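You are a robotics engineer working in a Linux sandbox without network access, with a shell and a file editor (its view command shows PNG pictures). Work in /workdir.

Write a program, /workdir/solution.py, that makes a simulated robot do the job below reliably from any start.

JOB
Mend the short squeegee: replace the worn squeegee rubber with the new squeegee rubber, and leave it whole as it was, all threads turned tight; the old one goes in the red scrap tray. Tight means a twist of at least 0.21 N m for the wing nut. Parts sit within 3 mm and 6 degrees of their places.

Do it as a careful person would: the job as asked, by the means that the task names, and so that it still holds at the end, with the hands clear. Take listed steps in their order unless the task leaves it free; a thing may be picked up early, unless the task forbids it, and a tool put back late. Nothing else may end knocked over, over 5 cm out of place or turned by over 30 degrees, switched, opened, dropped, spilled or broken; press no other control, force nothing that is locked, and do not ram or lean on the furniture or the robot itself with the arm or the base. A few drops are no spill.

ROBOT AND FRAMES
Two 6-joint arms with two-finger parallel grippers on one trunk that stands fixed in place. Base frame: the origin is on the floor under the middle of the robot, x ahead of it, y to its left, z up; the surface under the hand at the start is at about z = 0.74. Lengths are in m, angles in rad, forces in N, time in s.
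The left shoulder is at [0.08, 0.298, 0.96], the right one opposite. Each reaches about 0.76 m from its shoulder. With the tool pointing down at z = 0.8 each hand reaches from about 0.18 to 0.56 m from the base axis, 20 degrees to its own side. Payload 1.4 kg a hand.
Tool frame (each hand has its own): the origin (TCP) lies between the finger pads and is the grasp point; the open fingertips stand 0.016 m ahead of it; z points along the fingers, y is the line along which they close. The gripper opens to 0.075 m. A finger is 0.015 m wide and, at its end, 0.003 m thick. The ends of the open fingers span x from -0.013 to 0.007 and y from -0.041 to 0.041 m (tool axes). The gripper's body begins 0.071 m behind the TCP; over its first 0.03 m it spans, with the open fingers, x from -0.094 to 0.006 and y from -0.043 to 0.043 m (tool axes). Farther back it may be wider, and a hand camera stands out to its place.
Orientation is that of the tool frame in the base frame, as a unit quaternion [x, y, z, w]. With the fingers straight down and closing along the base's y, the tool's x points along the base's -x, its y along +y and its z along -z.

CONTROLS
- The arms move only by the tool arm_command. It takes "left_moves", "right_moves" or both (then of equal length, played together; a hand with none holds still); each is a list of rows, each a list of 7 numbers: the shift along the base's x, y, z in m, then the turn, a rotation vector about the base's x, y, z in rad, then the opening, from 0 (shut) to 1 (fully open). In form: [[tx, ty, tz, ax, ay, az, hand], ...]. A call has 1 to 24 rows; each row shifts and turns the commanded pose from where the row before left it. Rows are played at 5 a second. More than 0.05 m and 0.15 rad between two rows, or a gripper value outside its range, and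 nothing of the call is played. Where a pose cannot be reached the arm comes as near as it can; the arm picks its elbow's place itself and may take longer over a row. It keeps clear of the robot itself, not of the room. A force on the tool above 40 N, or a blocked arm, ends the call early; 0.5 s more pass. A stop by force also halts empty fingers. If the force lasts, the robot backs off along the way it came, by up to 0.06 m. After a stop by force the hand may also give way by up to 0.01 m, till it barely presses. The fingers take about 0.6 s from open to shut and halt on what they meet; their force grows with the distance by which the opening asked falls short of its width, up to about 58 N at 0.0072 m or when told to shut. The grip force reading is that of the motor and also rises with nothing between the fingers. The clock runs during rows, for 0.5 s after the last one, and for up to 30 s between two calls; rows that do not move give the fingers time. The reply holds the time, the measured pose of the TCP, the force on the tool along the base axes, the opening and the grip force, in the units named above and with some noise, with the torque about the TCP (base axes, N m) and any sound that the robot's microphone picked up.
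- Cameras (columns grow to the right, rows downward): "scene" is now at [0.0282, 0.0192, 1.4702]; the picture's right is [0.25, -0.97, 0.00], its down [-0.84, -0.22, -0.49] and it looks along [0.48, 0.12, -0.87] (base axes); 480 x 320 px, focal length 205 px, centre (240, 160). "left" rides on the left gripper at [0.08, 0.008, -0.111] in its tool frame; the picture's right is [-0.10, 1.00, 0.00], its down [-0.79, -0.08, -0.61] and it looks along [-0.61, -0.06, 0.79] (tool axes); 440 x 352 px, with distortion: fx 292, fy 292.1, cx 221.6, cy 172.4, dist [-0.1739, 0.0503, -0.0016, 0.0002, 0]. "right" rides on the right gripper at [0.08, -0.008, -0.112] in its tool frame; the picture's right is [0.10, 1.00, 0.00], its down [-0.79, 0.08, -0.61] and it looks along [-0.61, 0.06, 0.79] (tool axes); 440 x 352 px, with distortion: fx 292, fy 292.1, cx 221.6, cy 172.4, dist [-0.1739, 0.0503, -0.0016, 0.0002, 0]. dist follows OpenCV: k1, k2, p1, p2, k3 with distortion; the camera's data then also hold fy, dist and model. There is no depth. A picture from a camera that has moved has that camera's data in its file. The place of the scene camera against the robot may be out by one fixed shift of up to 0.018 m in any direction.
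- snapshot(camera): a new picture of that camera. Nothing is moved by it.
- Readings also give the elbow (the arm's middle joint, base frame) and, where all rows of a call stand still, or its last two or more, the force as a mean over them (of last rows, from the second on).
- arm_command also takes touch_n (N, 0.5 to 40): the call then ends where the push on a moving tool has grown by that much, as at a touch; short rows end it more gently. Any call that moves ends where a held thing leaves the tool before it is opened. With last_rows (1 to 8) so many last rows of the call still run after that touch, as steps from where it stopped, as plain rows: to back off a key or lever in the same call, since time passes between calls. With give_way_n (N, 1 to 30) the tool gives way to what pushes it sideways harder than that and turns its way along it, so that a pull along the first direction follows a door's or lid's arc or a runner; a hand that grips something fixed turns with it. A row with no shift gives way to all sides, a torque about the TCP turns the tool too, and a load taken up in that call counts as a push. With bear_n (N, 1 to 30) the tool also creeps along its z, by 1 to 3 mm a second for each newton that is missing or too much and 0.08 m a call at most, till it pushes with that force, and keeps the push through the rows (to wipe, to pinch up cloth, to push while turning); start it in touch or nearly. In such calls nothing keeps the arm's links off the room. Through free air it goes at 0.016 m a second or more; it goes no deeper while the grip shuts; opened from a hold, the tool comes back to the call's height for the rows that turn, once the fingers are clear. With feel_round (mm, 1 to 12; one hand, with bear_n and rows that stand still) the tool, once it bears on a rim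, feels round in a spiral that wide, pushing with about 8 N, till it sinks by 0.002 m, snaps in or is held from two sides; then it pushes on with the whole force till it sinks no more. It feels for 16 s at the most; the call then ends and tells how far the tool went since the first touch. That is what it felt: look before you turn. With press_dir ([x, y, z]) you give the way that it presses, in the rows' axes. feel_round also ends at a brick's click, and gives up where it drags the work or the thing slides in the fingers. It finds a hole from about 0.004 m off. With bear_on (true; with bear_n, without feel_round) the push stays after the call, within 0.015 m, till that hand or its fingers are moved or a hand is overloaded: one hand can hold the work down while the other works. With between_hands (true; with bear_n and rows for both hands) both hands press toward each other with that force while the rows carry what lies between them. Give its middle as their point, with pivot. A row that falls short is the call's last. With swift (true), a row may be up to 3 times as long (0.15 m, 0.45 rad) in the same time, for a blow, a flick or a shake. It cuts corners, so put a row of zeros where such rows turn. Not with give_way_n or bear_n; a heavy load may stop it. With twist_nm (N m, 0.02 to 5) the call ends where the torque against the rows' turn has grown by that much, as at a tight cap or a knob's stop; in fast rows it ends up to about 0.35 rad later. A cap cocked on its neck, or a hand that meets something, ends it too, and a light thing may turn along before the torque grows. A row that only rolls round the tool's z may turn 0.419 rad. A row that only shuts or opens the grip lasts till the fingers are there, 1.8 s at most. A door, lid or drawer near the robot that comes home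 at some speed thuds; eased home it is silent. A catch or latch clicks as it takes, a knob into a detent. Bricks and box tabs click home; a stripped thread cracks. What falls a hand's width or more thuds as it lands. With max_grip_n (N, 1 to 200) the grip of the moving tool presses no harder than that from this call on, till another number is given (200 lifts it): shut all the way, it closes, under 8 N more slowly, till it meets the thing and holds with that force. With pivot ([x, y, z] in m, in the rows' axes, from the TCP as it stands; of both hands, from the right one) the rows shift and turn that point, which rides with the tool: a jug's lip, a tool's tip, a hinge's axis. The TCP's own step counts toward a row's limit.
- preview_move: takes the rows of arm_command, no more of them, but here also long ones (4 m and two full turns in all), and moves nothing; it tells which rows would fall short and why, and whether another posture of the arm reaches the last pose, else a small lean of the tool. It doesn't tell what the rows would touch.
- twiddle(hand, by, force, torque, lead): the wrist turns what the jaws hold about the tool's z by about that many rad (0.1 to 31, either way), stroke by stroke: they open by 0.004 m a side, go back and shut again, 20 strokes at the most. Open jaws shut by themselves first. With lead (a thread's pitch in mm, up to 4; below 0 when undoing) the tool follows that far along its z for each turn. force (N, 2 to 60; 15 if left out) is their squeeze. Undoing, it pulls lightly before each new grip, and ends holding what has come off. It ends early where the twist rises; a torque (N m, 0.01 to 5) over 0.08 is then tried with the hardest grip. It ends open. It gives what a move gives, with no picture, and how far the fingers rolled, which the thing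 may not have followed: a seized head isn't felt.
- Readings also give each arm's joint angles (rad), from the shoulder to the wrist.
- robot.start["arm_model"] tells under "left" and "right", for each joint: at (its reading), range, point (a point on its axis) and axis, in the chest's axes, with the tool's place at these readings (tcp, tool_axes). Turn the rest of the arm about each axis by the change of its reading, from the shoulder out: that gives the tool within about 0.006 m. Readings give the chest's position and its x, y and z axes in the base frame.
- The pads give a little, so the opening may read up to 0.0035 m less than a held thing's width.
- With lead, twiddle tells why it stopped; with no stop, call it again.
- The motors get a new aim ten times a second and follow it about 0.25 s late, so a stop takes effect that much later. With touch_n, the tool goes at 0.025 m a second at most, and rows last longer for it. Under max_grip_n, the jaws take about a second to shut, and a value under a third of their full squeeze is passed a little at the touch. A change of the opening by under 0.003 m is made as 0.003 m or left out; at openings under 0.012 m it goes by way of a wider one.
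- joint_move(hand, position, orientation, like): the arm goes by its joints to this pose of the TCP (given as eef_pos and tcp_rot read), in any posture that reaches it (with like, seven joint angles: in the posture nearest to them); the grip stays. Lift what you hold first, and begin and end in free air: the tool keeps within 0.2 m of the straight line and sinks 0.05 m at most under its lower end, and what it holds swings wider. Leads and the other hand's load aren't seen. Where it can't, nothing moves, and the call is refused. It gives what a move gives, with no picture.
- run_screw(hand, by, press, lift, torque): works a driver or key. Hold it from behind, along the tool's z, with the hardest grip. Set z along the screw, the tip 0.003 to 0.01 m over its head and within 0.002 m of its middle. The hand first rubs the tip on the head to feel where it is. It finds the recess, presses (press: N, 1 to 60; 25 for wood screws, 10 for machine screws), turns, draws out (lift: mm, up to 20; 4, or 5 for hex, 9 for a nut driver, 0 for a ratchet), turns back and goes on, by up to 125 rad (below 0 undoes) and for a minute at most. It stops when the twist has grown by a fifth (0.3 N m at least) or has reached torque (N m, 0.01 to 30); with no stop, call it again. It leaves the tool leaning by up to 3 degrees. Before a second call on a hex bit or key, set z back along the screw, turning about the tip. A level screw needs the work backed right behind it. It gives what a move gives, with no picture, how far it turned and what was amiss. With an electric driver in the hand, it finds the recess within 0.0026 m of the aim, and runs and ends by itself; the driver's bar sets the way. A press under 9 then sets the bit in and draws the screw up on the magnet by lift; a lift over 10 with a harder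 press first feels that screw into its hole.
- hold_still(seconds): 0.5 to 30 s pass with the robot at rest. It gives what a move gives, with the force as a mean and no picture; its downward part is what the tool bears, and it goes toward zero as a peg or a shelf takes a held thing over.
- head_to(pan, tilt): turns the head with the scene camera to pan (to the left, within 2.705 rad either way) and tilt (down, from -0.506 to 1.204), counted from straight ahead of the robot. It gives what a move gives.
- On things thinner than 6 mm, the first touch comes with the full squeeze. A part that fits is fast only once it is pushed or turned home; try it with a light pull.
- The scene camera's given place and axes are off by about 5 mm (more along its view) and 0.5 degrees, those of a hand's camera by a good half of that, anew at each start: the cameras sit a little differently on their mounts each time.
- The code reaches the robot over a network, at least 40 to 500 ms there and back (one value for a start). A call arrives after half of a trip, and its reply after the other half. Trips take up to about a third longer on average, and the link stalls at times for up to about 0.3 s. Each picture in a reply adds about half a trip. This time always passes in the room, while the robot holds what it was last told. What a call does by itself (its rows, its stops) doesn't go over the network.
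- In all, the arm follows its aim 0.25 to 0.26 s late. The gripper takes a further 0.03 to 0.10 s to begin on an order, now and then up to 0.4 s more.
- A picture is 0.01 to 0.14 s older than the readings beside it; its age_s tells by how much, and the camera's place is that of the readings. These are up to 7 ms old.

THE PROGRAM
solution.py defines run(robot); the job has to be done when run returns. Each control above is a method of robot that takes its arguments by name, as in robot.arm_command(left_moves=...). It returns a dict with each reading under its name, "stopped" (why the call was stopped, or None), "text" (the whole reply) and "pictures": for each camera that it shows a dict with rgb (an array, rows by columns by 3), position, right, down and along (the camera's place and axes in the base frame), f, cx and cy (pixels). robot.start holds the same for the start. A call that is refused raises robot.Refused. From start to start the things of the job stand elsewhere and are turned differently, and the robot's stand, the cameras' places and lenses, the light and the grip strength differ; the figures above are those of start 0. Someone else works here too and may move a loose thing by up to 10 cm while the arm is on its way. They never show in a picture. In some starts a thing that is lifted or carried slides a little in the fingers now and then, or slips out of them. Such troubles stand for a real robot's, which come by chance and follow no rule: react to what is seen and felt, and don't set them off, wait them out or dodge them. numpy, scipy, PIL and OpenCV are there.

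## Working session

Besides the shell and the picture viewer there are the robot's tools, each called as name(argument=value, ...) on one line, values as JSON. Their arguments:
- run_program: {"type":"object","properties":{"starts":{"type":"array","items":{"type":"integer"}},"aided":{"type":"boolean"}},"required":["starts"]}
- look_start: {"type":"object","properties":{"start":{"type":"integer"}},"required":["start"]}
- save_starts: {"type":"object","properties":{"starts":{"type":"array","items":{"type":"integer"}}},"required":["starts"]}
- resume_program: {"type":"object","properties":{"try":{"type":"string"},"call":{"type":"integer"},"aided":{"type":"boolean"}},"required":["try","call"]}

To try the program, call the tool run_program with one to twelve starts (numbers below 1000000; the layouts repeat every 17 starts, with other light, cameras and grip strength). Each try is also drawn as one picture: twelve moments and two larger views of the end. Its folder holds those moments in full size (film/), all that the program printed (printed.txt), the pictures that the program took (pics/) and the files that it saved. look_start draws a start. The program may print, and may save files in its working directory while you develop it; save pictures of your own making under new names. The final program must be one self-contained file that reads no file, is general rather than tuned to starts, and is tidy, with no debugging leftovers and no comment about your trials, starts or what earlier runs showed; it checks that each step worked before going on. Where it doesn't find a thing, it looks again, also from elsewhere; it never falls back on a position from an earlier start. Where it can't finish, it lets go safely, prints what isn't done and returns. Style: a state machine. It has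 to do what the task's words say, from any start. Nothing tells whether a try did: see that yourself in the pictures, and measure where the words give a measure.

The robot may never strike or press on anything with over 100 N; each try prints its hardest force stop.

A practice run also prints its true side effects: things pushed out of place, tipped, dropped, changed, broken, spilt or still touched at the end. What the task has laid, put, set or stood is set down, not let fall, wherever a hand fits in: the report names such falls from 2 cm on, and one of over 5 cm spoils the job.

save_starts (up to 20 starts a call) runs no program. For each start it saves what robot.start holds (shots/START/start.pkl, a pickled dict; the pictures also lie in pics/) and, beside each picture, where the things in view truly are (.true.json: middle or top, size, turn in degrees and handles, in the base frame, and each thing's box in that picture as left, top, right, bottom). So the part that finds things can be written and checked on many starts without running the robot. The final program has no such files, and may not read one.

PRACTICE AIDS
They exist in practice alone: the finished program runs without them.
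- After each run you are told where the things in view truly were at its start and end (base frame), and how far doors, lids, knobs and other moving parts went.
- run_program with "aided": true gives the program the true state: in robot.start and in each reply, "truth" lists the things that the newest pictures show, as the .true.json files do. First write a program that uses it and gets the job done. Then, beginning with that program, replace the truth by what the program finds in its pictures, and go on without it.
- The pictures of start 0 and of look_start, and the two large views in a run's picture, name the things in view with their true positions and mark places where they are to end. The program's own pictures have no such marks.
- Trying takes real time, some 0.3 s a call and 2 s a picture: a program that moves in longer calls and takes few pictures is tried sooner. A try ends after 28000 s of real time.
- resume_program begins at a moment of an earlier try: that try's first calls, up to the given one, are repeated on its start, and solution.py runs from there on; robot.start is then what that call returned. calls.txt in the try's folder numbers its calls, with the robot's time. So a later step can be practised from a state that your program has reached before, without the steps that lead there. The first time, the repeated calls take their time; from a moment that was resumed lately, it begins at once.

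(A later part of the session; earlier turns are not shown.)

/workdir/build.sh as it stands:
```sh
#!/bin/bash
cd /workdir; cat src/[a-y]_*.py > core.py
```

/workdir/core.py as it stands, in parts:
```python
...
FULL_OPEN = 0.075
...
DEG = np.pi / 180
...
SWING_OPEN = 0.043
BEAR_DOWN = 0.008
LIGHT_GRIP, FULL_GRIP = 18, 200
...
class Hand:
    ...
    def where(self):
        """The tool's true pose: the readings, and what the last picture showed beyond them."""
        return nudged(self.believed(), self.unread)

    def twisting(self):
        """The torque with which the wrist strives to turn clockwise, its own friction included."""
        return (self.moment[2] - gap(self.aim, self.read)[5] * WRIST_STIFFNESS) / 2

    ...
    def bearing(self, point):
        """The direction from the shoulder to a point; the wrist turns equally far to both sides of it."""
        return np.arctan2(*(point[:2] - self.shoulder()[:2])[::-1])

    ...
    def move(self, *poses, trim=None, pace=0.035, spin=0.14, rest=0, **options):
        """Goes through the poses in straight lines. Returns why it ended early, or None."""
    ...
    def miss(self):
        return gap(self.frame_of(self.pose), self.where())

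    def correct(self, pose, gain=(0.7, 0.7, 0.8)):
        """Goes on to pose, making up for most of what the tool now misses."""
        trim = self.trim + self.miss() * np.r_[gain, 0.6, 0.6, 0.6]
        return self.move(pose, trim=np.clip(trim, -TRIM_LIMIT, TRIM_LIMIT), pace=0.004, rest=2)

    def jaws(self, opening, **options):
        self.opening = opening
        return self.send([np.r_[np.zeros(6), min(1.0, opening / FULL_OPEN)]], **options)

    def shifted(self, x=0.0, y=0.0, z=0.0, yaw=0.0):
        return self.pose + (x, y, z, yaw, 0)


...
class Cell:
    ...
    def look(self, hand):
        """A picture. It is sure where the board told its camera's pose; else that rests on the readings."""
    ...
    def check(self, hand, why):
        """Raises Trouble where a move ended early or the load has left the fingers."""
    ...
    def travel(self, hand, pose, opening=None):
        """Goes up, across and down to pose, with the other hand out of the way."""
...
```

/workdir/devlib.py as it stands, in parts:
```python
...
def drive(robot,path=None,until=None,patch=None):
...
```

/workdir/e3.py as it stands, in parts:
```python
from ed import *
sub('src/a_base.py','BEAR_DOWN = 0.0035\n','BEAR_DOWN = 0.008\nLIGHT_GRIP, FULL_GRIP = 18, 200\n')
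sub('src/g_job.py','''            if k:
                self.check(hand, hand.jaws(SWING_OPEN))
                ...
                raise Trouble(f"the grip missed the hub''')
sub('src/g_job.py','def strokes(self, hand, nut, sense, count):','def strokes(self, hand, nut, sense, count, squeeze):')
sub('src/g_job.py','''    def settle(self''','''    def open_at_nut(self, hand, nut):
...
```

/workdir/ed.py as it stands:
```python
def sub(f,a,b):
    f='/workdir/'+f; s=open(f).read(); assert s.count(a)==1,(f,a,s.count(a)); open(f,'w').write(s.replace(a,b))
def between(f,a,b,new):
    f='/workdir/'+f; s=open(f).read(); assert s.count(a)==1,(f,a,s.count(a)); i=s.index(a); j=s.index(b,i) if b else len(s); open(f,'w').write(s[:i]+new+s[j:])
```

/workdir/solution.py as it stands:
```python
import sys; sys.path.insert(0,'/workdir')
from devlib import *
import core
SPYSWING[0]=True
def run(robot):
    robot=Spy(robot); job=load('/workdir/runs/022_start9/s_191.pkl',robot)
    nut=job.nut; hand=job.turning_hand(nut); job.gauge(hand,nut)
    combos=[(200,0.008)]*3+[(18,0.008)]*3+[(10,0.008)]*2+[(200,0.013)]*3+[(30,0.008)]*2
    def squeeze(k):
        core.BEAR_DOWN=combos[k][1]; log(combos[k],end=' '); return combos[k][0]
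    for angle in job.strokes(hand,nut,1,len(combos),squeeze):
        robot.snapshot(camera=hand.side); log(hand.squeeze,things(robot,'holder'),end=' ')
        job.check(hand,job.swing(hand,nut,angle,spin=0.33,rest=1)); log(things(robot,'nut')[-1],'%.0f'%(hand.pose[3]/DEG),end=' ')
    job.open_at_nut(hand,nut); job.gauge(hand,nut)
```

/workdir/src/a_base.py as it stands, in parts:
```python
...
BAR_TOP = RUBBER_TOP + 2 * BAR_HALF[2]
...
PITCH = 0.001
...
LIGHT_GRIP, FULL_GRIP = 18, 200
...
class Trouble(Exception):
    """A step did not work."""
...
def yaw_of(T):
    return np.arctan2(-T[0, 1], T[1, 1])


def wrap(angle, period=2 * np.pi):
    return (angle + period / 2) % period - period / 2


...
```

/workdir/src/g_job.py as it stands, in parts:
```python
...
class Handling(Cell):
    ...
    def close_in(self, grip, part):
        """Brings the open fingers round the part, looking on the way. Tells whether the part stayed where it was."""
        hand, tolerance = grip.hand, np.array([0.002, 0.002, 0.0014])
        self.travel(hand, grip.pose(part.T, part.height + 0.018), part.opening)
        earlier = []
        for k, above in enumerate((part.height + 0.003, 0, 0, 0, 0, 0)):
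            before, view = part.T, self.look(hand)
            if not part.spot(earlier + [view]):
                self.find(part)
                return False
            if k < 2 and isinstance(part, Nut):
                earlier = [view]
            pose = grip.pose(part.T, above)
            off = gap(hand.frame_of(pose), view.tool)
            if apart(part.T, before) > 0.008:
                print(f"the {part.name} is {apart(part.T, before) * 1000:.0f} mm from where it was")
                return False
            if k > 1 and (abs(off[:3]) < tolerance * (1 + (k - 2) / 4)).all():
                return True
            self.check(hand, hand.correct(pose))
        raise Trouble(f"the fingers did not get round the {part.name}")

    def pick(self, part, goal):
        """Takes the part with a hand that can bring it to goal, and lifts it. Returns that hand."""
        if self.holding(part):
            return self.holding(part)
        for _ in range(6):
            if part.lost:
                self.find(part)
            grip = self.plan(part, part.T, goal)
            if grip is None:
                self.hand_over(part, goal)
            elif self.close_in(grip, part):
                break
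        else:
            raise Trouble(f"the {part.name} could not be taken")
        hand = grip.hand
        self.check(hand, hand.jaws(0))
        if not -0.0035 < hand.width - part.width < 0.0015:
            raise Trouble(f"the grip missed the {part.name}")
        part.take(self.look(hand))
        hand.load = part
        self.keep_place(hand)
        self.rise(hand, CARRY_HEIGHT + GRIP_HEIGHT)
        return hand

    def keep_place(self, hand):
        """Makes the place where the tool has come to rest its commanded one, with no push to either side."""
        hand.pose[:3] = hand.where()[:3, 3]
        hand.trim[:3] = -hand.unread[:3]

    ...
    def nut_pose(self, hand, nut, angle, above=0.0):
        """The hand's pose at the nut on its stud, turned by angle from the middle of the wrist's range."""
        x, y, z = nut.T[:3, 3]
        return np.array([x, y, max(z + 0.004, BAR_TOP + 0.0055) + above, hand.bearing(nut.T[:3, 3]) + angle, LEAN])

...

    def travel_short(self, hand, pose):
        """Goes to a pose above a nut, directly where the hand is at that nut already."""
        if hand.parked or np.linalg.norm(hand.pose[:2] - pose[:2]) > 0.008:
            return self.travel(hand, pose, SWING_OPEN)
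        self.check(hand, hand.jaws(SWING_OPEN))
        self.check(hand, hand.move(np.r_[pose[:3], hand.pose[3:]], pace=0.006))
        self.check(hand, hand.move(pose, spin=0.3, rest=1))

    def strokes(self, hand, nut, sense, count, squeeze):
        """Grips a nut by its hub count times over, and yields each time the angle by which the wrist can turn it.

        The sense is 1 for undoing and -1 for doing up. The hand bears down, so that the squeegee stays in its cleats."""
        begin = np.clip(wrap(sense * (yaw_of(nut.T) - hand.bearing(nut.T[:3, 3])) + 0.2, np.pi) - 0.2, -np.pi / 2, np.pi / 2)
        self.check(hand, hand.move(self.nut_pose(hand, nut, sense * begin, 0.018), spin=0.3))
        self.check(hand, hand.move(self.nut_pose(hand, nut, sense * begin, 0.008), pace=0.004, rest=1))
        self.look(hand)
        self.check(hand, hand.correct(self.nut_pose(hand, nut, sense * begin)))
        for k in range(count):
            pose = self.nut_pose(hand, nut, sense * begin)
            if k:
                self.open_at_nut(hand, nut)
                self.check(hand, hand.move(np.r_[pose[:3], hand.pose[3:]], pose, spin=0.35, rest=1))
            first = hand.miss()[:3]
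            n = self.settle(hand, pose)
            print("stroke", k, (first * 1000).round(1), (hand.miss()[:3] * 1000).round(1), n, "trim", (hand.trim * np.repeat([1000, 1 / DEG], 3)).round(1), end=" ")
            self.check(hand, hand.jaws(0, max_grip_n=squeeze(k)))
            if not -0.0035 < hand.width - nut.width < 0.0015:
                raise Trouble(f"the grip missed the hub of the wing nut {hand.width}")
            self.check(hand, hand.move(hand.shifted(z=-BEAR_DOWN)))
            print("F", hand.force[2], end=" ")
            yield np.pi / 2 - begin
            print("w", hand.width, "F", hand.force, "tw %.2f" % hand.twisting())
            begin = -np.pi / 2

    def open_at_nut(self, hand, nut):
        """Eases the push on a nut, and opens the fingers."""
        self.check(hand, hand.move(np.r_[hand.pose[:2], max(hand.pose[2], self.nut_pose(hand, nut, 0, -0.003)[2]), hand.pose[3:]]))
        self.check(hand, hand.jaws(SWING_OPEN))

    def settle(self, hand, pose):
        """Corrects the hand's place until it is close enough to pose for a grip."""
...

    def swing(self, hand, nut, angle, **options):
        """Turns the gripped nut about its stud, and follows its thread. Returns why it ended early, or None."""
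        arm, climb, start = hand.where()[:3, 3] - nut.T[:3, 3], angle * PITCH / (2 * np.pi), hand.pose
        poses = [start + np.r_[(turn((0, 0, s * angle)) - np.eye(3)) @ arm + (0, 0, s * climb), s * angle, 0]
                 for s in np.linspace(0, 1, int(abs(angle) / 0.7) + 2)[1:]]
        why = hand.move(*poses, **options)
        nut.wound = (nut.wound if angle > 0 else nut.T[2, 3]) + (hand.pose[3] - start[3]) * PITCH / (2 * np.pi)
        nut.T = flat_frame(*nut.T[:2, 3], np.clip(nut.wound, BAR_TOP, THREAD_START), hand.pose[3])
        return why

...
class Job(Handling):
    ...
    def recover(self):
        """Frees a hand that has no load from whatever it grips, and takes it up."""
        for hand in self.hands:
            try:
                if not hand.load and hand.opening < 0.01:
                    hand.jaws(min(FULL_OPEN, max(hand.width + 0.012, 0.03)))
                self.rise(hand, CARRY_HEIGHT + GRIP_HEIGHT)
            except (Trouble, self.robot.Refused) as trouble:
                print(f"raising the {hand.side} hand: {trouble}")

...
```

View /workdir/runs/023_start9/film.png

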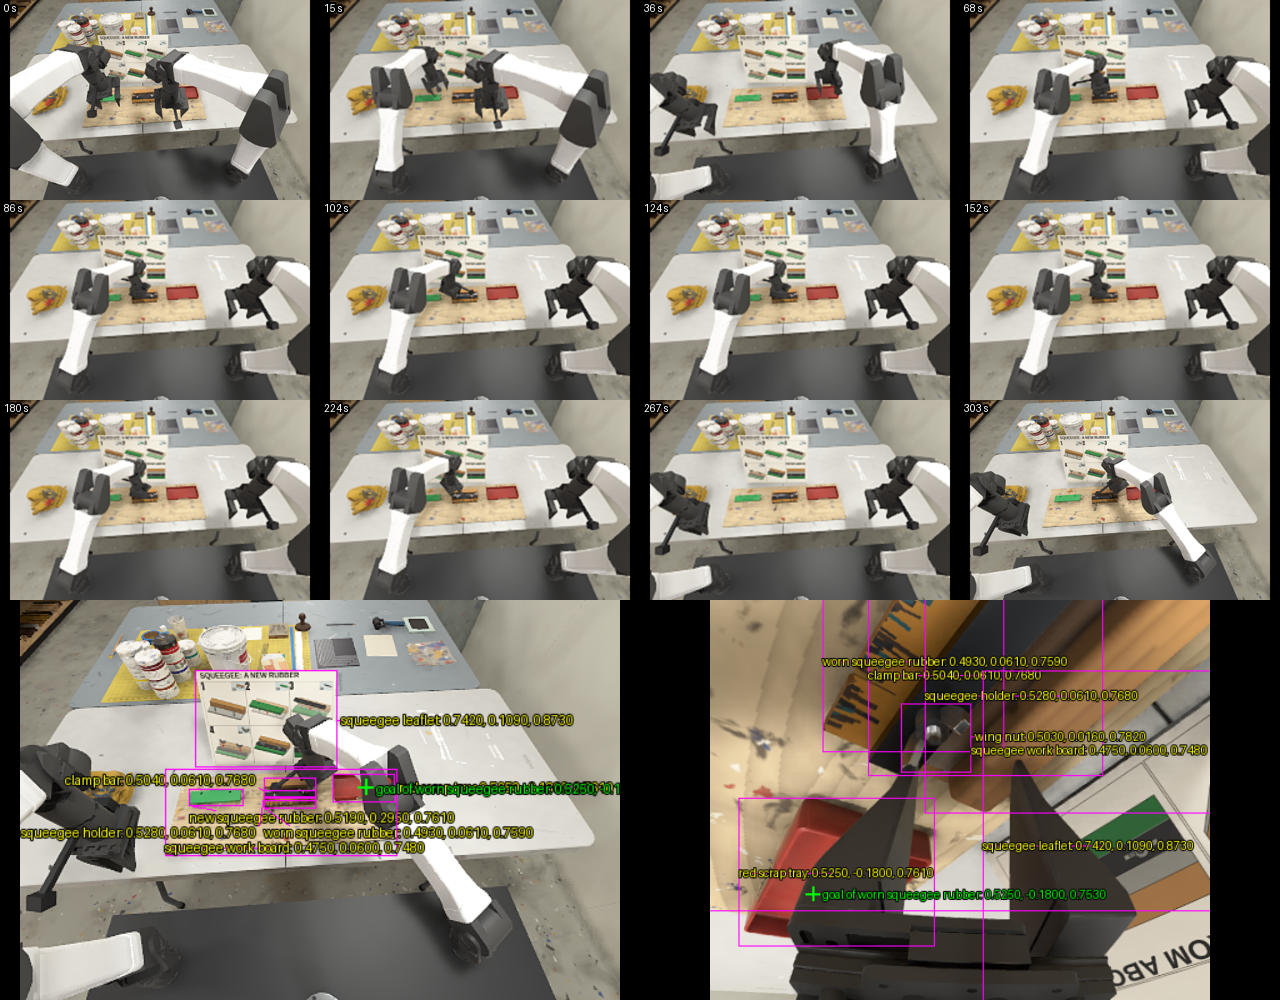

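```bash
cd /workdir; tail -32 runs/023_start9/calls.txt; cat runs/023_start9/dev.txt | cut -c1-200
```

```text
189 260.9 s arm_command
190 262.5 s arm_command
191 262.6 s snapshot
192 264.7 s arm_command
193 266.9 s arm_command
194 270.8 s arm_command
195 272.4 s arm_command
196 272.4 s snapshot
197 275.2 s arm_command
198 277.0 s arm_command
199 278.8 s arm_command
200 278.8 s snapshot
201 281.1 s arm_command
202 282.5 s arm_command
203 282.6 s snapshot
204 284.1 s arm_command
205 285.2 s arm_command
206 286.0 s arm_command
207 286.0 s snapshot
208 287.2 s arm_command
209 288.0 s arm_command
210 289.0 s arm_command
211 292.1 s arm_command
212 293.3 s arm_command
213 294.5 s arm_command
214 295.6 s arm_command
215 296.8 s arm_command
216 298.0 s arm_command
217 299.1 s arm_command
218 300.3 s arm_command
219 301.4 s arm_command
220 302.6 s arm_command
[196]    look r  [ -1.81 -47.79  43.29] miss [ 1.81  2.79  3.21  0.83 -0.5   0.8 ] F [ 7.1  5.6 -0.7] w 0.0429 [('wing nut', [431, 121, 758], 149, 0), ('wing nut', [505, 15, 781], -90, 0)]
[200]    look r  [ -2.1  -41.79  43.45] miss [ 2.1  -3.21  3.05 -0.39 -0.61 -0.98] F [ 2.39  2.04 -1.19] w 0.0429 [('wing nut', [431, 121, 758], 149, 0), ('wing nut', [505, 15, 781], -90, 0)]
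[200] nut -1: [ -0.   -45.18  23.31] 92 fit 0.44 drag [0.09 0.07 0.09]
[203]    look r  [  1.15 -47.85  40.62] miss [-1.15  2.68 -4.12  0.67  0.15  0.86] F [-1.2 -1.2  1.8] w 0.0429 [('wing nut', [431, 121, 758], 149, 0), ('wing nut', [505, 15, 781], -90, 0)]
[204] stroke 0 [-0.3  1.2 -0.8] [-0.3  1.2 -0.8] 0 trim [-0.8  1.9 -3.3  0.4  0.1  0.5] (200, 0.008) F 12.6 53.4 [('squeegee ', [529, 60, 767], -90, 0)] ('wing nut', [504, 15, 782], -77, 2) 122 w 0.01
```

```bash
cd /workdir; cat > e4.py <<'E'
from ed import *
between('src/g_job.py','    def travel_short(self','    def swing(self','''    def travel_short(self, hand, pose):
        """Goes to a pose above a nut, directly where the hand is at that nut already."""
        if hand.parked or np.linalg.norm(hand.pose[:2] - pose[:2]) > 0.012:
            return self.travel(hand, pose, SWING_OPEN)
        self.ease_open(hand, SWING_OPEN)
        self.check(hand, hand.move(np.r_[pose[:3], hand.pose[3:]], pace=0.006))
        self.check(hand, hand.move(pose, spin=0.3, rest=1))

    def ease_open(self, hand, opening):
        """Takes the push off whatever the fingers grip, and opens them."""
        self.keep_place(hand)
        self.check(hand, hand.move(hand.shifted(z=-0.001)))
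        self.check(hand, hand.jaws(opening, max_grip_n=FULL_GRIP))

    def strokes(self, hand, nut, sense, count, squeeze):
        """Grips a nut by its hub count times over, and yields each time the angle by which the wrist can turn it.

        The sense is 1 for undoing and -1 for doing up. The hand bears down, so that the squeegee stays in its cleats."""
        begin = np.clip(wrap(sense * (yaw_of(nut.T) - hand.bearing(nut.T[:3, 3])) + 0.2, np.pi) - 0.2, -np.pi / 2, np.pi / 2)
        self.check(hand, hand.move(self.nut_pose(hand, nut, sense * begin, 0.018), spin=0.3))
        self.check(hand, hand.move(self.nut_pose(hand, nut, sense * begin, 0.008), pace=0.004, rest=1))
        self.look(hand)
        self.check(hand, hand.correct(self.nut_pose(hand, nut, sense * begin)))
        trim = hand.trim
        for k in range(count):
            pose = self.nut_pose(hand, nut, sense * begin)
            if k:
                self.ease_open(hand, SWING_OPEN)
                above = self.nut_pose(hand, nut, sense * begin, 0.005 - trim[2])
                self.check(hand, hand.move(np.r_[above[:3], hand.pose[3:]], above, pose, trim=trim, pace=0.004, spin=0.35, rest=2))
            first = hand.miss()[:3]
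            n = self.settle(hand, pose)
            trim = hand.trim.copy()
            print("stroke", k, (first * 1000).round(1), (hand.miss()[:3] * 1000).round(1), n, "trim", (hand.trim * np.repeat([1000, 1 / DEG], 3)).round(1), end=" ")
            self.check(hand, hand.jaws(0, max_grip_n=squeeze(k)))
            if not -0.0035 < hand.width - nut.width < 0.0015:
                raise Trouble(f"the grip missed the hub of the wing nut {hand.width}")
            self.keep_place(hand)
            self.check(hand, hand.move(hand.shifted(z=-BEAR_DOWN)))
            print("F", hand.force[2], end=" ")
            yield np.pi / 2 - begin
            print("w", hand.width, "F", hand.force, "tw %.2f" % hand.twisting(), "z %.1f" % (1000 * (hand.where()[2, 3] - nut.T[2, 3])))
            begin = -np.pi / 2

    def settle(self, hand, pose):
        """Corrects the hand's place until it is close enough to pose for a grip."""
        for k in range(9):
            off = abs(hand.miss()[:3]) / (0.0018, 0.0018, 0.0013)
            if off.max() < 1 + k / 10:
                return k
            if off.max() > 7:
                break
            self.check(hand, hand.correct(pose, np.array([0.7, 0.7, 0.8]) / (1 + k / 6)))
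        raise Trouble("the hand did not come to rest at the wing nut")

''')
sub('src/g_job.py','''                    hand.jaws(min(FULL_OPEN, max(hand.width + 0.012, 0.03)))''','''                    self.ease_open(hand, min(FULL_OPEN, max(hand.width + 0.012, 0.03)))''')
sub('src/g_job.py','''        hand.pose[:3] = hand.where()[:3, 3]
        hand.trim[:3] = -hand.unread[:3]''','''        hand.pose = np.r_[hand.where()[:3, 3], hand.pose[3:]]
        hand.trim = np.r_[-hand.unread[:3], hand.trim[3:]]''')
sub('src/g_job.py','trim = hand.trim.copy()','trim = hand.trim')
E
python e4.py && ./build.sh && sed -i 's/job.open_at_nut(hand,nut); //' solution.py
```

```text
(no output)
```

resume_program(try="022_start9", call=191, aided=true)

```text
start 9: the program ran to its end; ended at 467 s after 153 calls; force stops 0; side effects: none; picture: runs/024_start9/film.png
truly, at the start (base frame, m): new squeegee rubber middle [0.519, 0.295, 0.761], turned -90.0 degrees; clamp bar middle [0.505, 0.06, 0.768], turned -90.0 degrees; wing nut middle [0.505, 0.105, 0.781], turned -90.0 degrees; wing nut middle [0.505, 0.015, 0.781], turned -90.0 degrees; worn squeegee rubber middle [0.493, 0.06, 0.759], turned -90.0 degrees; red scrap tray top [0.525, -0.18, 0.753], turned -90.0 degrees; squeegee work board middle [0.475, 0.06, 0.748], turned -90.0 degrees; squeegee holder middle [0.529, 0.06, 0.767], turned -90.0 degrees; red scrap tray middle [0.525, -0.18, 0.761], turned -90.0 degrees; squeegee leaflet middle [0.742, 0.109, 0.873], turned -94.0 degrees
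truly, at the end (base frame, m): new squeegee rubber middle [0.519, 0.295, 0.761], turned -90.0 degrees; clamp bar middle [0.505, 0.059, 0.768], turned -90.0 degrees; wing nut middle [0.431, 0.121, 0.758], turned 149.0 degrees; wing nut middle [0.505, 0.015, 0.787], turned -75.0 degrees; worn squeegee rubber middle [0.494, 0.06, 0.759], turned -90.0 degrees; red scrap tray top [0.525, -0.18, 0.753], turned -90.0 degrees; squeegee holder middle [0.529, 0.06, 0.767], turned -90.0 degrees; squeegee work board middle [0.475, 0.06, 0.748], turned -90.0 degrees; red scrap tray middle [0.525, -0.18, 0.761], turned -90.0 degrees; squeegee leaflet middle [0.742, 0.109, 0.873], turned -94.0 degrees
```

```bash
cd /workdir; grep -v " look " $(ls -d runs/* | tail -1)/dev.txt | sed "s/('squeegee ', //g; s/  */ /g; s/trim \[[^]]*\]//; s/'wing nut', //" | cut -c1-260
```

```text
[200] nut -1: [ 0.05 -45.13 23.25] 92 fit 0.45 drag [0.09 0.1 0.09]
[206] stroke 0 [-1. 0.3 -2.1] [-0.3 -0.2 1.6] 2  (200, 0.008) F 10.9 53.2 [[528, 60, 767], -90, 0)] ([503, 15, 782], -76, 3) 122 w 0.0117 F [-0.1 -0.1 7.6] tw -0.29 z 2.4
[217] stroke 1 [ 3.2 -2.8 2.2] [ 0.3 -0.8 -0.8] 4  (200, 0.008) F 6.9 53.1 [[528, 60, 767], -90, 1)] [[528, 60, 769], -90, 3)] ([503, 15, 782], 100, 3) 122 w 0.011 F [ 2.7 2.8 11.7] tw -0.19 z 5.1
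[225] stroke 2 [0.5 0.5 0.3] [0.5 0.5 0.3] 0  (200, 0.008) F 9.1 52.7 [[528, 60, 770], -90, 4)] [[528, 60, 770], -90, 4)] ([503, 15, 783], -79, 4) 122 w 0.0114 F [-8.8 -6.5 5.5] tw -0.21 z 2.4
[234] stroke 3 [1.2 0. 2.4] [-1.3 -1.5 -0.9] 1  (18, 0.008) F 6.6 17.0 [[529, 60, 767], -90, 0)] [[529, 60, 767], -90, 0)] ([505, 15, 783], 104, 0) 122 w 0.0121 F [-6.5 -4.1 6.6] tw -0.18 z 2.4
[248] stroke 4 [-2.7 -1.8 -1.5] [-0.7 -0.3 -0.8] 6  (18, 0.008) F 7.9 15.8 [[529, 59, 767], -90, 0)] [[529, 60, 767], -90, 0)] ([505, 15, 783], -74, 0) 122 w 0.0121 F [4.5 2.2 9.8] tw -0.16 z 1.3
[258] stroke 5 [-1.9 -2.3 -1.5] [-1.4 -0.8 -1.1] 2  (18, 0.008) F 9.5 17.1 [[529, 59, 767], -90, 0)] [[529, 60, 767], -90, 0)] ([505, 15, 784], 104, 0) 122 w 0.0121 F [3. 2.4 9. ] tw -0.21 z 1.4
[266] stroke 6 [-1. 0.1 0.9] [-1. 0.1 0.9] 0  (10, 0.008) F 10.6 13.3 [[529, 60, 767], -90, 0)] [[529, 60, 767], -90, 0)] ([505, 15, 784], -75, 0) 122 w 0.0121 F [-8.6 -6.3 5.9] tw -0.20 z 3.5
[278] stroke 7 [-2.4 -1.6 -2.3] [-0.1 0.1 -1. ] 4  (10, 0.008) F 6.3 11.1 [[528, 60, 767], -90, 0)] [[529, 60, 767], -90, 0)] ([505, 15, 785], 107, 0) 122 w 0.0125 F [0.6 0.2 7.2] tw -0.20 z -1.7
[287] stroke 8 [4.6 2.3 5.4] [-1.4 -1.2 -0.9] 1  (200, 0.013) F 15.4 53.1 [[528, 60, 768], -90, 2)] [[528, 60, 768], -90, 2)] ([504, 15, 786], -78, 2) 122 w 0.0114 F [-6.3 -4.3 14.6] tw -0.21 z 0.2
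[299] stroke 9 [-2.9 -2.9 -2.2] [2.2 1.4 1.6] 4  (200, 0.013) F 15.3 53.1 [[527, 59, 769], -90, 4)] [[528, 60, 769], -90, 4)] ([503, 15, 787], 102, 4) 122 w 0.0114 F [-7.3 -6.2 11.3] tw -0.22 z -1.2
[310] stroke 10 [-1.8 -1.3 -1.6] [-0.8 0.2 -1.6] 3  (200, 0.013) F 15.6 53.3 [[529, 60, 768], -90, 1)] [[529, 60, 767], -90, 0)] ([505, 15, 786], -79, 0) 122 w 0.0112 F [ 0.7 -0.3 16.5] tw -0.21 z 2.7
[320] stroke 11 [1.6 0.9 3.9] [ 0.2 -0.1 -1. ] 2  (30, 0.008) F 12.2 30.3 [[529, 60, 767], -90, 0)] [[529, 60, 768], -90, 1)] ([505, 15, 787], 104, 1) 122 w 0.0119 F [-4.8 -4.1 8.6] tw -0.22 z 1.9
[330] stroke 12 [-0.9 -0.7 2.3] [1. 1.4 0.7] 2  (30, 0.008) F 10.1 32.1 [[529, 60, 767], -90, 1)] [[529, 60, 767], -90, 0)] ([505, 15, 788], -77, 2) 122 w 0.0117 F [-4.4 -3.2 8.3] tw -0.20 z 3.9
[344] nut -1: [ 0.14 -45.4 29.18] 105 fit 0.46 drag [0.1 0.08 0.09]
```

```bash
cd /workdir; cat > e5.py <<'E'
from ed import *
sub('src/a_base.py','18, 200','22, 200')
sub('src/g_job.py','def strokes(self, hand, nut, sense, count, squeeze):','def strokes(self, hand, nut, sense, count):')
sub('src/g_job.py','max_grip_n=squeeze(k)','max_grip_n=FULL_GRIP if nut.T[2, 3] < BAR_TOP + PITCH else LIGHT_GRIP')
sub('src/g_job.py','''The hand bears down, so that the squeegee stays in its cleats."""''','''The hand bears down, and grips hard only where the nut may be
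        tight, so that the squeegee stays flat in its cleats."""''')
sub('src/g_job.py','''(part.height + 0.003, 0, 0, 0, 0, 0)):''','''[part.height + 0.003] + [0] * 9):''')
sub('src/g_job.py','''tolerance * (1 + (k - 2) / 4)).all():
                return True
            self.check(hand, hand.correct(pose))''','''tolerance * (1 + (k - 2) / 8)).all():
                return True
            self.check(hand, hand.correct(pose, np.array([0.7, 0.7, 0.8]) / max(1, k / 4)))''')
sub('src/g_job.py','''        self.check(hand, hand.jaws(0))
        if not -0.0035 < hand.width - part.width''','''        self.check(hand, hand.jaws(0, max_grip_n=FULL_GRIP))
        if not -0.0035 < hand.width - part.width''')
E
python e5.py && ./build.sh && cat > solution.py <<'E'
import sys; sys.path.insert(0,'/workdir')
from devlib import *
def run(robot): drive(robot)
E
```

```text
(no output)
```

run_program(starts=[1,2,4,6,7,8,9,10,11,12,14,26], aided=true)

```text
start 1: the program ran to its end; ended at 1317 s after 829 calls; force stops 0; side effects: none; picture: runs/025_start1/film.png
truly, at the start (base frame, m): new squeegee rubber middle [0.369, 0.295, 0.761], turned -90.0 degrees; clamp bar middle [0.355, 0.06, 0.768], turned -90.0 degrees; wing nut middle [0.355, 0.105, 0.781], turned -90.0 degrees; wing nut middle [0.355, 0.015, 0.781], turned -90.0 degrees; worn squeegee rubber middle [0.343, 0.06, 0.759], turned -90.0 degrees; red scrap tray top [0.375, -0.18, 0.753], turned -90.0 degrees; squeegee work board middle [0.325, 0.06, 0.748], turned -90.0 degrees; squeegee holder middle [0.379, 0.06, 0.767], turned -90.0 degrees; red scrap tray middle [0.375, -0.18, 0.761], turned -90.0 degrees; squeegee leaflet middle [0.632, 0.076, 0.873], turned -97.0 degrees
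truly, at the end (base frame, m): new squeegee rubber middle [0.344, 0.06, 0.759], turned -90.0 degrees; clamp bar middle [0.355, 0.062, 0.768], turned -91.0 degrees; wing nut middle [0.356, 0.106, 0.781], turned -43.0 degrees; wing nut middle [0.355, 0.016, 0.781], turned 127.0 degrees; worn squeegee rubber middle [0.375, -0.185, 0.757], turned -90.0 degrees; red scrap tray top [0.375, -0.18, 0.753], turned -90.0 degrees; red scrap tray middle [0.375, -0.18, 0.761], turned -90.0 degrees; squeegee work board middle [0.325, 0.06, 0.748], turned -90.0 degrees; squeegee holder middle [0.379, 0.061, 0.767], turned -90.0 degrees; printed yellow t-shirt middle [0.391, 0.67, 0.775], its own corners (two of the hem, then the upper outer ends) [[0.471, 0.666, 0.742], [0.396, 0.647, 0.741], [0.374, 0.768, 0.741], [0.452, 0.597, 0.743]], the middle of its top edge [0.299, 0.723, 0.742], 17% lying open
done {}

start 2: the program ran to its end; ended at 1404 s after 858 calls; force stops 0; side effects: none; picture: runs/025_start2/film.png
truly, at the start (base frame, m): new squeegee rubber middle [0.419, 0.345, 0.761], turned -90.0 degrees; clamp bar middle [0.405, 0.11, 0.768], turned -90.0 degrees; wing nut middle [0.405, 0.155, 0.781], turned -90.0 degrees; wing nut middle [0.405, 0.065, 0.781], turned -90.0 degrees; worn squeegee rubber middle [0.393, 0.11, 0.759], turned -90.0 degrees; red scrap tray top [0.425, -0.13, 0.753], turned -90.0 degrees; squeegee work board middle [0.375, 0.11, 0.748], turned -90.0 degrees; squeegee holder middle [0.429, 0.11, 0.767], turned -90.0 degrees; red scrap tray middle [0.425, -0.13, 0.761], turned -90.0 degrees; squeegee leaflet middle [0.668, 0.117, 0.873], turned -92.0 degrees
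truly, at the end (base frame, m): new squeegee rubber middle [0.395, 0.111, 0.759], turned -91.0 degrees; clamp bar middle [0.406, 0.11, 0.768], turned -91.0 degrees; wing nut middle [0.406, 0.156, 0.781], turned -39.0 degrees; wing nut middle [0.406, 0.066, 0.781], turned -45.0 degrees; worn squeegee rubber middle [0.426, -0.132, 0.757], turned -89.0 degrees; red scrap tray top [0.426, -0.13, 0.753], turned -90.0 degrees; red scrap tray middle [0.426, -0.13, 0.761], turned -90.0 degrees; squeegee work board middle [0.376, 0.11, 0.748], turned -90.0 degrees; squeegee holder middle [0.43, 0.11, 0.767], turned -90.0 degrees; printed yellow t-shirt middle [0.441, 0.72, 0.775], its own corners (two of the hem, then the upper outer ends) [[0.521, 0.716, 0.742], [0.446, 0.697, 0.741], [0.424, 0.818, 0.741], [0.501, 0.647, 0.743]], the middle of its top edge [0.349, 0.773, 0.742], 17% lying open
done {('unscrew_nut', -1): 1}

start 4: the program ran to its end; ended at 1565 s after 860 calls; force stops 0; side effects: none; picture: runs/025_start4/film.png
truly, at the start (base frame, m): new squeegee rubber middle [0.369, 0.295, 0.761], turned -90.0 degrees; clamp bar middle [0.355, 0.06, 0.768], turned -90.0 degrees; wing nut middle [0.355, 0.105, 0.781], turned -90.0 degrees; wing nut middle [0.355, 0.015, 0.781], turned -90.0 degrees; worn squeegee rubber middle [0.343, 0.06, 0.759], turned -90.0 degrees; red scrap tray top [0.375, -0.18, 0.753], turned -90.0 degrees; squeegee work board middle [0.325, 0.06, 0.748], turned -90.0 degrees; red scrap tray middle [0.375, -0.18, 0.761], turned -90.0 degrees; squeegee holder middle [0.379, 0.06, 0.767], turned -90.0 degrees; squeegee leaflet middle [0.652, 0.143, 0.873], turned -83.0 degrees
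truly, at the end (base frame, m): new squeegee rubber middle [0.345, 0.06, 0.759], turned -90.0 degrees; clamp bar middle [0.356, 0.061, 0.768], turned -90.0 degrees; wing nut middle [0.356, 0.106, 0.781], turned -58.0 degrees; wing nut middle [0.356, 0.016, 0.781], turned 100.0 degrees; worn squeegee rubber middle [0.376, -0.184, 0.757], turned -89.0 degrees; red scrap tray top [0.375, -0.18, 0.753], turned -90.0 degrees; red scrap tray middle [0.375, -0.18, 0.761], turned -90.0 degrees; squeegee work board middle [0.325, 0.06, 0.748], turned -90.0 degrees; printed yellow t-shirt middle [0.391, 0.67, 0.775], its own corners (two of the hem, then the upper outer ends) [[0.472, 0.665, 0.742], [0.396, 0.647, 0.741], [0.375, 0.768, 0.741], [0.452, 0.597, 0.743]], the middle of its top edge [0.299, 0.723, 0.742], 17% lying open; squeegee holder middle [0.38, 0.061, 0.767], turned -90.0 degrees
done {}

start 6: the program ran to its end; ended at 2645 s after 1290 calls; force stops 0; side effects: none; picture: runs/025_start6/film.png
truly, at the start (base frame, m): new squeegee rubber middle [0.469, 0.295, 0.761], turned -90.0 degrees; clamp bar middle [0.455, 0.06, 0.768], turned -90.0 degrees; wing nut middle [0.455, 0.105, 0.781], turned -90.0 degrees; worn squeegee rubber middle [0.443, 0.06, 0.759], turned -90.0 degrees; red scrap tray top [0.475, -0.18, 0.753], turned -90.0 degrees; red scrap tray middle [0.475, -0.18, 0.761], turned -90.0 degrees; squeegee work board middle [0.425, 0.06, 0.748], turned -90.0 degrees; squeegee holder middle [0.479, 0.06, 0.767], turned -90.0 degrees
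truly, at the end (base frame, m): new squeegee rubber middle [0.444, 0.055, 0.762], turned -89.0 degrees; clamp bar middle [0.456, 0.055, 0.771], turned -89.0 degrees; wing nut middle [0.456, 0.011, 0.788], turned -146.0 degrees; worn squeegee rubber middle [0.476, -0.183, 0.757], turned -89.0 degrees; red scrap tray top [0.476, -0.18, 0.753], turned -90.0 degrees; red scrap tray middle [0.476, -0.18, 0.761], turned -90.0 degrees; squeegee work board middle [0.426, 0.06, 0.748], turned -90.0 degrees; squeegee holder middle [0.48, 0.056, 0.77], turned -90.0 degrees; printed yellow t-shirt middle [0.491, 0.67, 0.775], its own corners (two of the hem, then the upper outer ends) [[0.572, 0.665, 0.742], [0.496, 0.647, 0.741], [0.475, 0.768, 0.741], [0.552, 0.597, 0.743]], the middle of its top edge [0.399, 0.723, 0.742], 17% lying open
given_up {('fit_new', -1): 2, ('tighten_nut', -1): 8}

start 7: the program ran to its end; ended at 1407 s after 815 calls; force stops 0; side effects: none; picture: runs/025_start7/film.png
truly, at the start (base frame, m): new squeegee rubber middle [0.469, 0.245, 0.761], turned -90.0 degrees; clamp bar middle [0.455, 0.01, 0.768], turned -90.0 degrees; wing nut middle [0.455, 0.055, 0.781], turned -90.0 degrees; wing nut middle [0.455, -0.035, 0.781], turned -90.0 degrees; worn squeegee rubber middle [0.443, 0.01, 0.759], turned -90.0 degrees; red scrap tray top [0.475, -0.23, 0.753], turned -90.0 degrees; squeegee work board middle [0.425, 0.01, 0.748], turned -90.0 degrees; squeegee holder middle [0.479, 0.01, 0.767], turned -90.0 degrees; red scrap tray middle [0.475, -0.23, 0.761], turned -90.0 degrees; squeegee leaflet middle [0.706, -0.031, 0.873], turned -86.0 degrees
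truly, at the end (base frame, m): new squeegee rubber middle [0.434, 0.035, 0.763], turned -91.0 degrees; clamp bar middle [0.447, 0.035, 0.772], turned -92.0 degrees; wing nut middle [0.447, 0.079, 0.792], turned 61.0 degrees; wing nut middle [0.445, -0.011, 0.783], turned -65.0 degrees; worn squeegee rubber middle [0.474, -0.235, 0.757], turned -90.0 degrees; red scrap tray top [0.475, -0.23, 0.753], turned -90.0 degrees; red scrap tray middle [0.475, -0.23, 0.761], turned -90.0 degrees; printed yellow t-shirt middle [0.491, 0.62, 0.775], its own corners (two of the hem, then the upper outer ends) [[0.572, 0.615, 0.742], [0.496, 0.597, 0.741], [0.475, 0.718, 0.741], [0.552, 0.547, 0.743]], the middle of its top edge [0.399, 0.673, 0.742], 17% lying open
given_up {('tighten_nut', 1): 8}

start 8: the program ran to its end; ended at 1607 s after 946 calls; force stops 0; side effects: squeegee holder was pushed out of place; picture: runs/025_start8/film.png
truly, at the start (base frame, m): new squeegee rubber middle [0.369, 0.295, 0.761], turned -90.0 degrees; clamp bar middle [0.355, 0.06, 0.768], turned -90.0 degrees; wing nut middle [0.355, 0.105, 0.781], turned -90.0 degrees; wing nut middle [0.355, 0.015, 0.781], turned -90.0 degrees; worn squeegee rubber middle [0.343, 0.06, 0.759], turned -90.0 degrees; red scrap tray top [0.375, -0.18, 0.753], turned -90.0 degrees; red scrap tray middle [0.375, -0.18, 0.761], turned -90.0 degrees; squeegee holder middle [0.379, 0.06, 0.767], turned -90.0 degrees; squeegee work board middle [0.325, 0.06, 0.748], turned -90.0 degrees; squeegee leaflet middle [0.649, 0.105, 0.873], turned -97.0 degrees
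truly, at the end (base frame, m): new squeegee rubber middle [0.371, 0.163, 0.768], turned 86.0 degrees; clamp bar middle [0.359, 0.164, 0.776], turned 87.0 degrees; wing nut middle [0.354, 0.118, 0.788], turned -55.0 degrees; worn squeegee rubber middle [0.376, -0.184, 0.757], turned -90.0 degrees; red scrap tray top [0.376, -0.18, 0.753], turned -90.0 degrees; squeegee holder middle [0.335, 0.165, 0.772], turned 86.0 degrees; red scrap tray middle [0.376, -0.18, 0.761], turned -90.0 degrees; squeegee work board middle [0.328, 0.06, 0.748], turned -90.0 degrees; printed yellow t-shirt middle [0.391, 0.67, 0.775], its own corners (two of the hem, then the upper outer ends) [[0.472, 0.665, 0.742], [0.396, 0.647, 0.741], [0.375, 0.768, 0.741], [0.452, 0.597, 0.743]], the middle of its top edge [0.299, 0.723, 0.742], 17% lying open
given_up {('tighten_nut', 1): 8}

start 9: the program ran to its end; ended at 1036 s after 788 calls; force stops 0; side effects: none; picture: runs/025_start9/film.png
truly, at the start (base frame, m): new squeegee rubber middle [0.519, 0.295, 0.761], turned -90.0 degrees; clamp bar middle [0.505, 0.06, 0.768], turned -90.0 degrees; wing nut middle [0.505, 0.105, 0.781], turned -90.0 degrees; wing nut middle [0.505, 0.015, 0.781], turned -90.0 degrees; worn squeegee rubber middle [0.493, 0.06, 0.759], turned -90.0 degrees; red scrap tray top [0.525, -0.18, 0.753], turned -90.0 degrees; squeegee work board middle [0.475, 0.06, 0.748], turned -90.0 degrees; squeegee holder middle [0.529, 0.06, 0.767], turned -90.0 degrees; red scrap tray middle [0.525, -0.18, 0.761], turned -90.0 degrees; squeegee leaflet middle [0.742, 0.109, 0.873], turned -94.0 degrees
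truly, at the end (base frame, m): new squeegee rubber middle [0.495, 0.058, 0.759], turned -90.0 degrees; clamp bar middle [0.46, 0.071, 0.753], turned -90.0 degrees; wing nut middle [0.432, 0.12, 0.758], turned -29.0 degrees; wing nut middle [0.432, 0.0, 0.758], turned -40.0 degrees; worn squeegee rubber middle [0.525, -0.183, 0.757], turned -89.0 degrees; red scrap tray top [0.526, -0.18, 0.753], turned -90.0 degrees; red scrap tray middle [0.526, -0.18, 0.761], turned -90.0 degrees; squeegee work board middle [0.476, 0.06, 0.748], turned -90.0 degrees
given_up {('unscrew_nut', -1): 1, ('fit_new', -1): 2, ('fit_bar', -1): 8}

start 10: the program ran to its end; ended at 1012 s after 609 calls; force stops 0; side effects: none; picture: runs/025_start10/film.png
truly, at the start (base frame, m): new squeegee rubber middle [0.469, 0.245, 0.761], turned -90.0 degrees; clamp bar middle [0.455, 0.01, 0.768], turned -90.0 degrees; wing nut middle [0.455, 0.055, 0.781], turned -90.0 degrees; wing nut middle [0.455, -0.035, 0.781], turned -90.0 degrees; worn squeegee rubber middle [0.443, 0.01, 0.759], turned -90.0 degrees; red scrap tray top [0.475, -0.23, 0.753], turned -90.0 degrees; squeegee work board middle [0.425, 0.01, 0.748], turned -90.0 degrees; squeegee holder middle [0.479, 0.01, 0.767], turned -90.0 degrees; red scrap tray middle [0.475, -0.23, 0.761], turned -90.0 degrees
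truly, at the end (base frame, m): new squeegee rubber middle [0.47, 0.245, 0.761], turned -90.0 degrees; clamp bar middle [0.455, 0.009, 0.768], turned -90.0 degrees; wing nut middle [0.38, 0.071, 0.758], turned 147.0 degrees; wing nut middle [0.379, -0.051, 0.758], turned 36.0 degrees; worn squeegee rubber middle [0.443, 0.009, 0.759], turned -90.0 degrees; red scrap tray top [0.475, -0.23, 0.753], turned -90.0 degrees; red scrap tray middle [0.475, -0.23, 0.761], turned -90.0 degrees; printed yellow t-shirt middle [0.491, 0.62, 0.775], its own corners (two of the hem, then the upper outer ends) [[0.571, 0.616, 0.742], [0.496, 0.598, 0.741], [0.474, 0.719, 0.741], [0.552, 0.547, 0.743]], the middle of its top edge [0.399, 0.673, 0.742], 17% lying open
given_up {('remove_bar', -1): 8}

start 11: the program ran to its end; ended at 1157 s after 614 calls; force stops 0; side effects: none; picture: runs/025_start11/film.png
truly, at the start (base frame, m): new squeegee rubber middle [0.469, 0.145, 0.761], turned -90.0 degrees; clamp bar middle [0.455, -0.09, 0.768], turned -90.0 degrees; wing nut middle [0.455, -0.045, 0.781], turned -90.0 degrees; wing nut middle [0.455, -0.135, 0.781], turned -90.0 degrees; worn squeegee rubber middle [0.443, -0.09, 0.759], turned -90.0 degrees; red scrap tray top [0.475, -0.33, 0.753], turned -90.0 degrees; squeegee work board middle [0.425, -0.09, 0.748], turned -90.0 degrees; squeegee holder middle [0.479, -0.09, 0.767], turned -90.0 degrees; red scrap tray middle [0.475, -0.33, 0.761], turned -90.0 degrees
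truly, at the end (base frame, m): new squeegee rubber middle [0.47, 0.145, 0.761], turned -90.0 degrees; clamp bar middle [0.456, -0.09, 0.768], turned -90.0 degrees; wing nut middle [0.38, -0.031, 0.758], turned 38.0 degrees; wing nut middle [0.381, -0.15, 0.758], turned 23.0 degrees; worn squeegee rubber middle [0.444, -0.09, 0.759], turned -90.0 degrees; red scrap tray top [0.475, -0.33, 0.753], turned -90.0 degrees; red scrap tray middle [0.475, -0.33, 0.761], turned -90.0 degrees; printed yellow t-shirt middle [0.491, 0.52, 0.775], its own corners (two of the hem, then the upper outer ends) [[0.572, 0.515, 0.742], [0.496, 0.497, 0.741], [0.475, 0.618, 0.741], [0.552, 0.447, 0.743]], the middle of its top edge [0.399, 0.573, 0.742], 17% lying open; squeegee work board middle [0.425, -0.09, 0.748], turned -90.0 degrees; squeegee holder middle [0.48, -0.09, 0.767], turned -90.0 degrees
given_up {('remove_bar', -1): 8}

start 12: the program ran to its end; ended at 1299 s after 837 calls; force stops 0; side effects: none; picture: runs/025_start12/film.png
truly, at the start (base frame, m): new squeegee rubber middle [0.469, 0.245, 0.761], turned -90.0 degrees; clamp bar middle [0.455, 0.01, 0.768], turned -90.0 degrees; wing nut middle [0.455, 0.055, 0.781], turned -90.0 degrees; wing nut middle [0.455, -0.035, 0.781], turned -90.0 degrees; worn squeegee rubber middle [0.443, 0.01, 0.759], turned -90.0 degrees; red scrap tray top [0.475, -0.23, 0.753], turned -90.0 degrees; red scrap tray middle [0.475, -0.23, 0.761], turned -90.0 degrees; squeegee work board middle [0.425, 0.01, 0.748], turned -90.0 degrees; squeegee holder middle [0.479, 0.01, 0.767], turned -90.0 degrees
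truly, at the end (base frame, m): new squeegee rubber middle [0.445, 0.011, 0.759], turned -90.0 degrees; clamp bar middle [0.456, 0.01, 0.768], turned -91.0 degrees; wing nut middle [0.456, 0.056, 0.781], turned -72.0 degrees; wing nut middle [0.455, -0.034, 0.781], turned -59.0 degrees; worn squeegee rubber middle [0.475, -0.233, 0.757], turned -89.0 degrees; red scrap tray top [0.476, -0.23, 0.753], turned -90.0 degrees; red scrap tray middle [0.476, -0.23, 0.761], turned -90.0 degrees; printed yellow t-shirt middle [0.491, 0.62, 0.775], its own corners (two of the hem, then the upper outer ends) [[0.571, 0.616, 0.742], [0.496, 0.598, 0.741], [0.474, 0.719, 0.741], [0.552, 0.547, 0.743]], the middle of its top edge [0.399, 0.673, 0.742], 17% lying open; squeegee work board middle [0.426, 0.01, 0.748], turned -90.0 degrees
done {}

start 14: the program ran to its end; ended at 1638 s after 993 calls; force stops 0; side effects: none; picture: runs/025_start14/film.png
truly, at the start (base frame, m): new squeegee rubber middle [0.469, 0.195, 0.761], turned -90.0 degrees; clamp bar middle [0.455, -0.04, 0.768], turned -90.0 degrees; wing nut middle [0.455, 0.005, 0.781], turned -90.0 degrees; wing nut middle [0.455, -0.085, 0.781], turned -90.0 degrees; worn squeegee rubber middle [0.444, -0.04, 0.759], turned -90.0 degrees; squeegee work board middle [0.425, -0.04, 0.748], turned -90.0 degrees; squeegee holder middle [0.479, -0.04, 0.767], turned -90.0 degrees; red scrap tray middle [0.475, -0.28, 0.761], turned -90.0 degrees
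truly, at the end (base frame, m): new squeegee rubber middle [0.444, -0.04, 0.759], turned -90.0 degrees; clamp bar middle [0.456, -0.041, 0.768], turned -90.0 degrees; wing nut middle [0.456, 0.005, 0.781], turned 11.0 degrees; wing nut middle [0.455, -0.085, 0.781], turned 9.0 degrees; worn squeegee rubber middle [0.474, -0.285, 0.757], turned -89.0 degrees; red scrap tray top [0.475, -0.28, 0.753], turned -90.0 degrees; red scrap tray middle [0.475, -0.28, 0.761], turned -90.0 degrees; printed yellow t-shirt middle [0.491, 0.57, 0.775], its own corners (two of the hem, then the upper outer ends) [[0.571, 0.566, 0.742], [0.496, 0.548, 0.741], [0.474, 0.669, 0.741], [0.552, 0.497, 0.743]], the middle of its top edge [0.399, 0.623, 0.742], 17% lying open; squeegee work board middle [0.425, -0.04, 0.748], turned -90.0 degrees
done {('fit_new', -1): 4, ('fit_bar', -1): 1}

start 26: the program ran to its end; ended at 1098 s after 632 calls; force stops 0; side effects: none; picture: runs/025_start26/film.png
truly, at the start (base frame, m): new squeegee rubber middle [0.519, 0.295, 0.761], turned -90.0 degrees; clamp bar middle [0.505, 0.06, 0.768], turned -90.0 degrees; wing nut middle [0.505, 0.105, 0.781], turned -90.0 degrees; wing nut middle [0.505, 0.015, 0.781], turned -90.0 degrees; worn squeegee rubber middle [0.493, 0.06, 0.759], turned -90.0 degrees; red scrap tray top [0.525, -0.18, 0.753], turned -90.0 degrees; red scrap tray middle [0.525, -0.18, 0.761], turned -90.0 degrees; squeegee work board middle [0.475, 0.06, 0.748], turned -90.0 degrees; squeegee holder middle [0.529, 0.06, 0.767], turned -90.0 degrees; squeegee leaflet middle [0.742, 0.109, 0.873], turned -94.0 degrees
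truly, at the end (base frame, m): new squeegee rubber middle [0.426, 0.259, 0.753], turned -90.0 degrees; clamp bar middle [0.376, 0.061, 0.753], turned -90.0 degrees; wing nut middle [0.43, 0.12, 0.758], turned -27.0 degrees; wing nut middle [0.43, 0.001, 0.758], turned 36.0 degrees; worn squeegee rubber middle [0.525, -0.182, 0.757], turned -89.0 degrees; red scrap tray top [0.525, -0.18, 0.753], turned -90.0 degrees; red scrap tray middle [0.525, -0.18, 0.761], turned -90.0 degrees; squeegee work board middle [0.475, 0.06, 0.748], turned -90.0 degrees
given_up {('fit_new', -1): 8}
```

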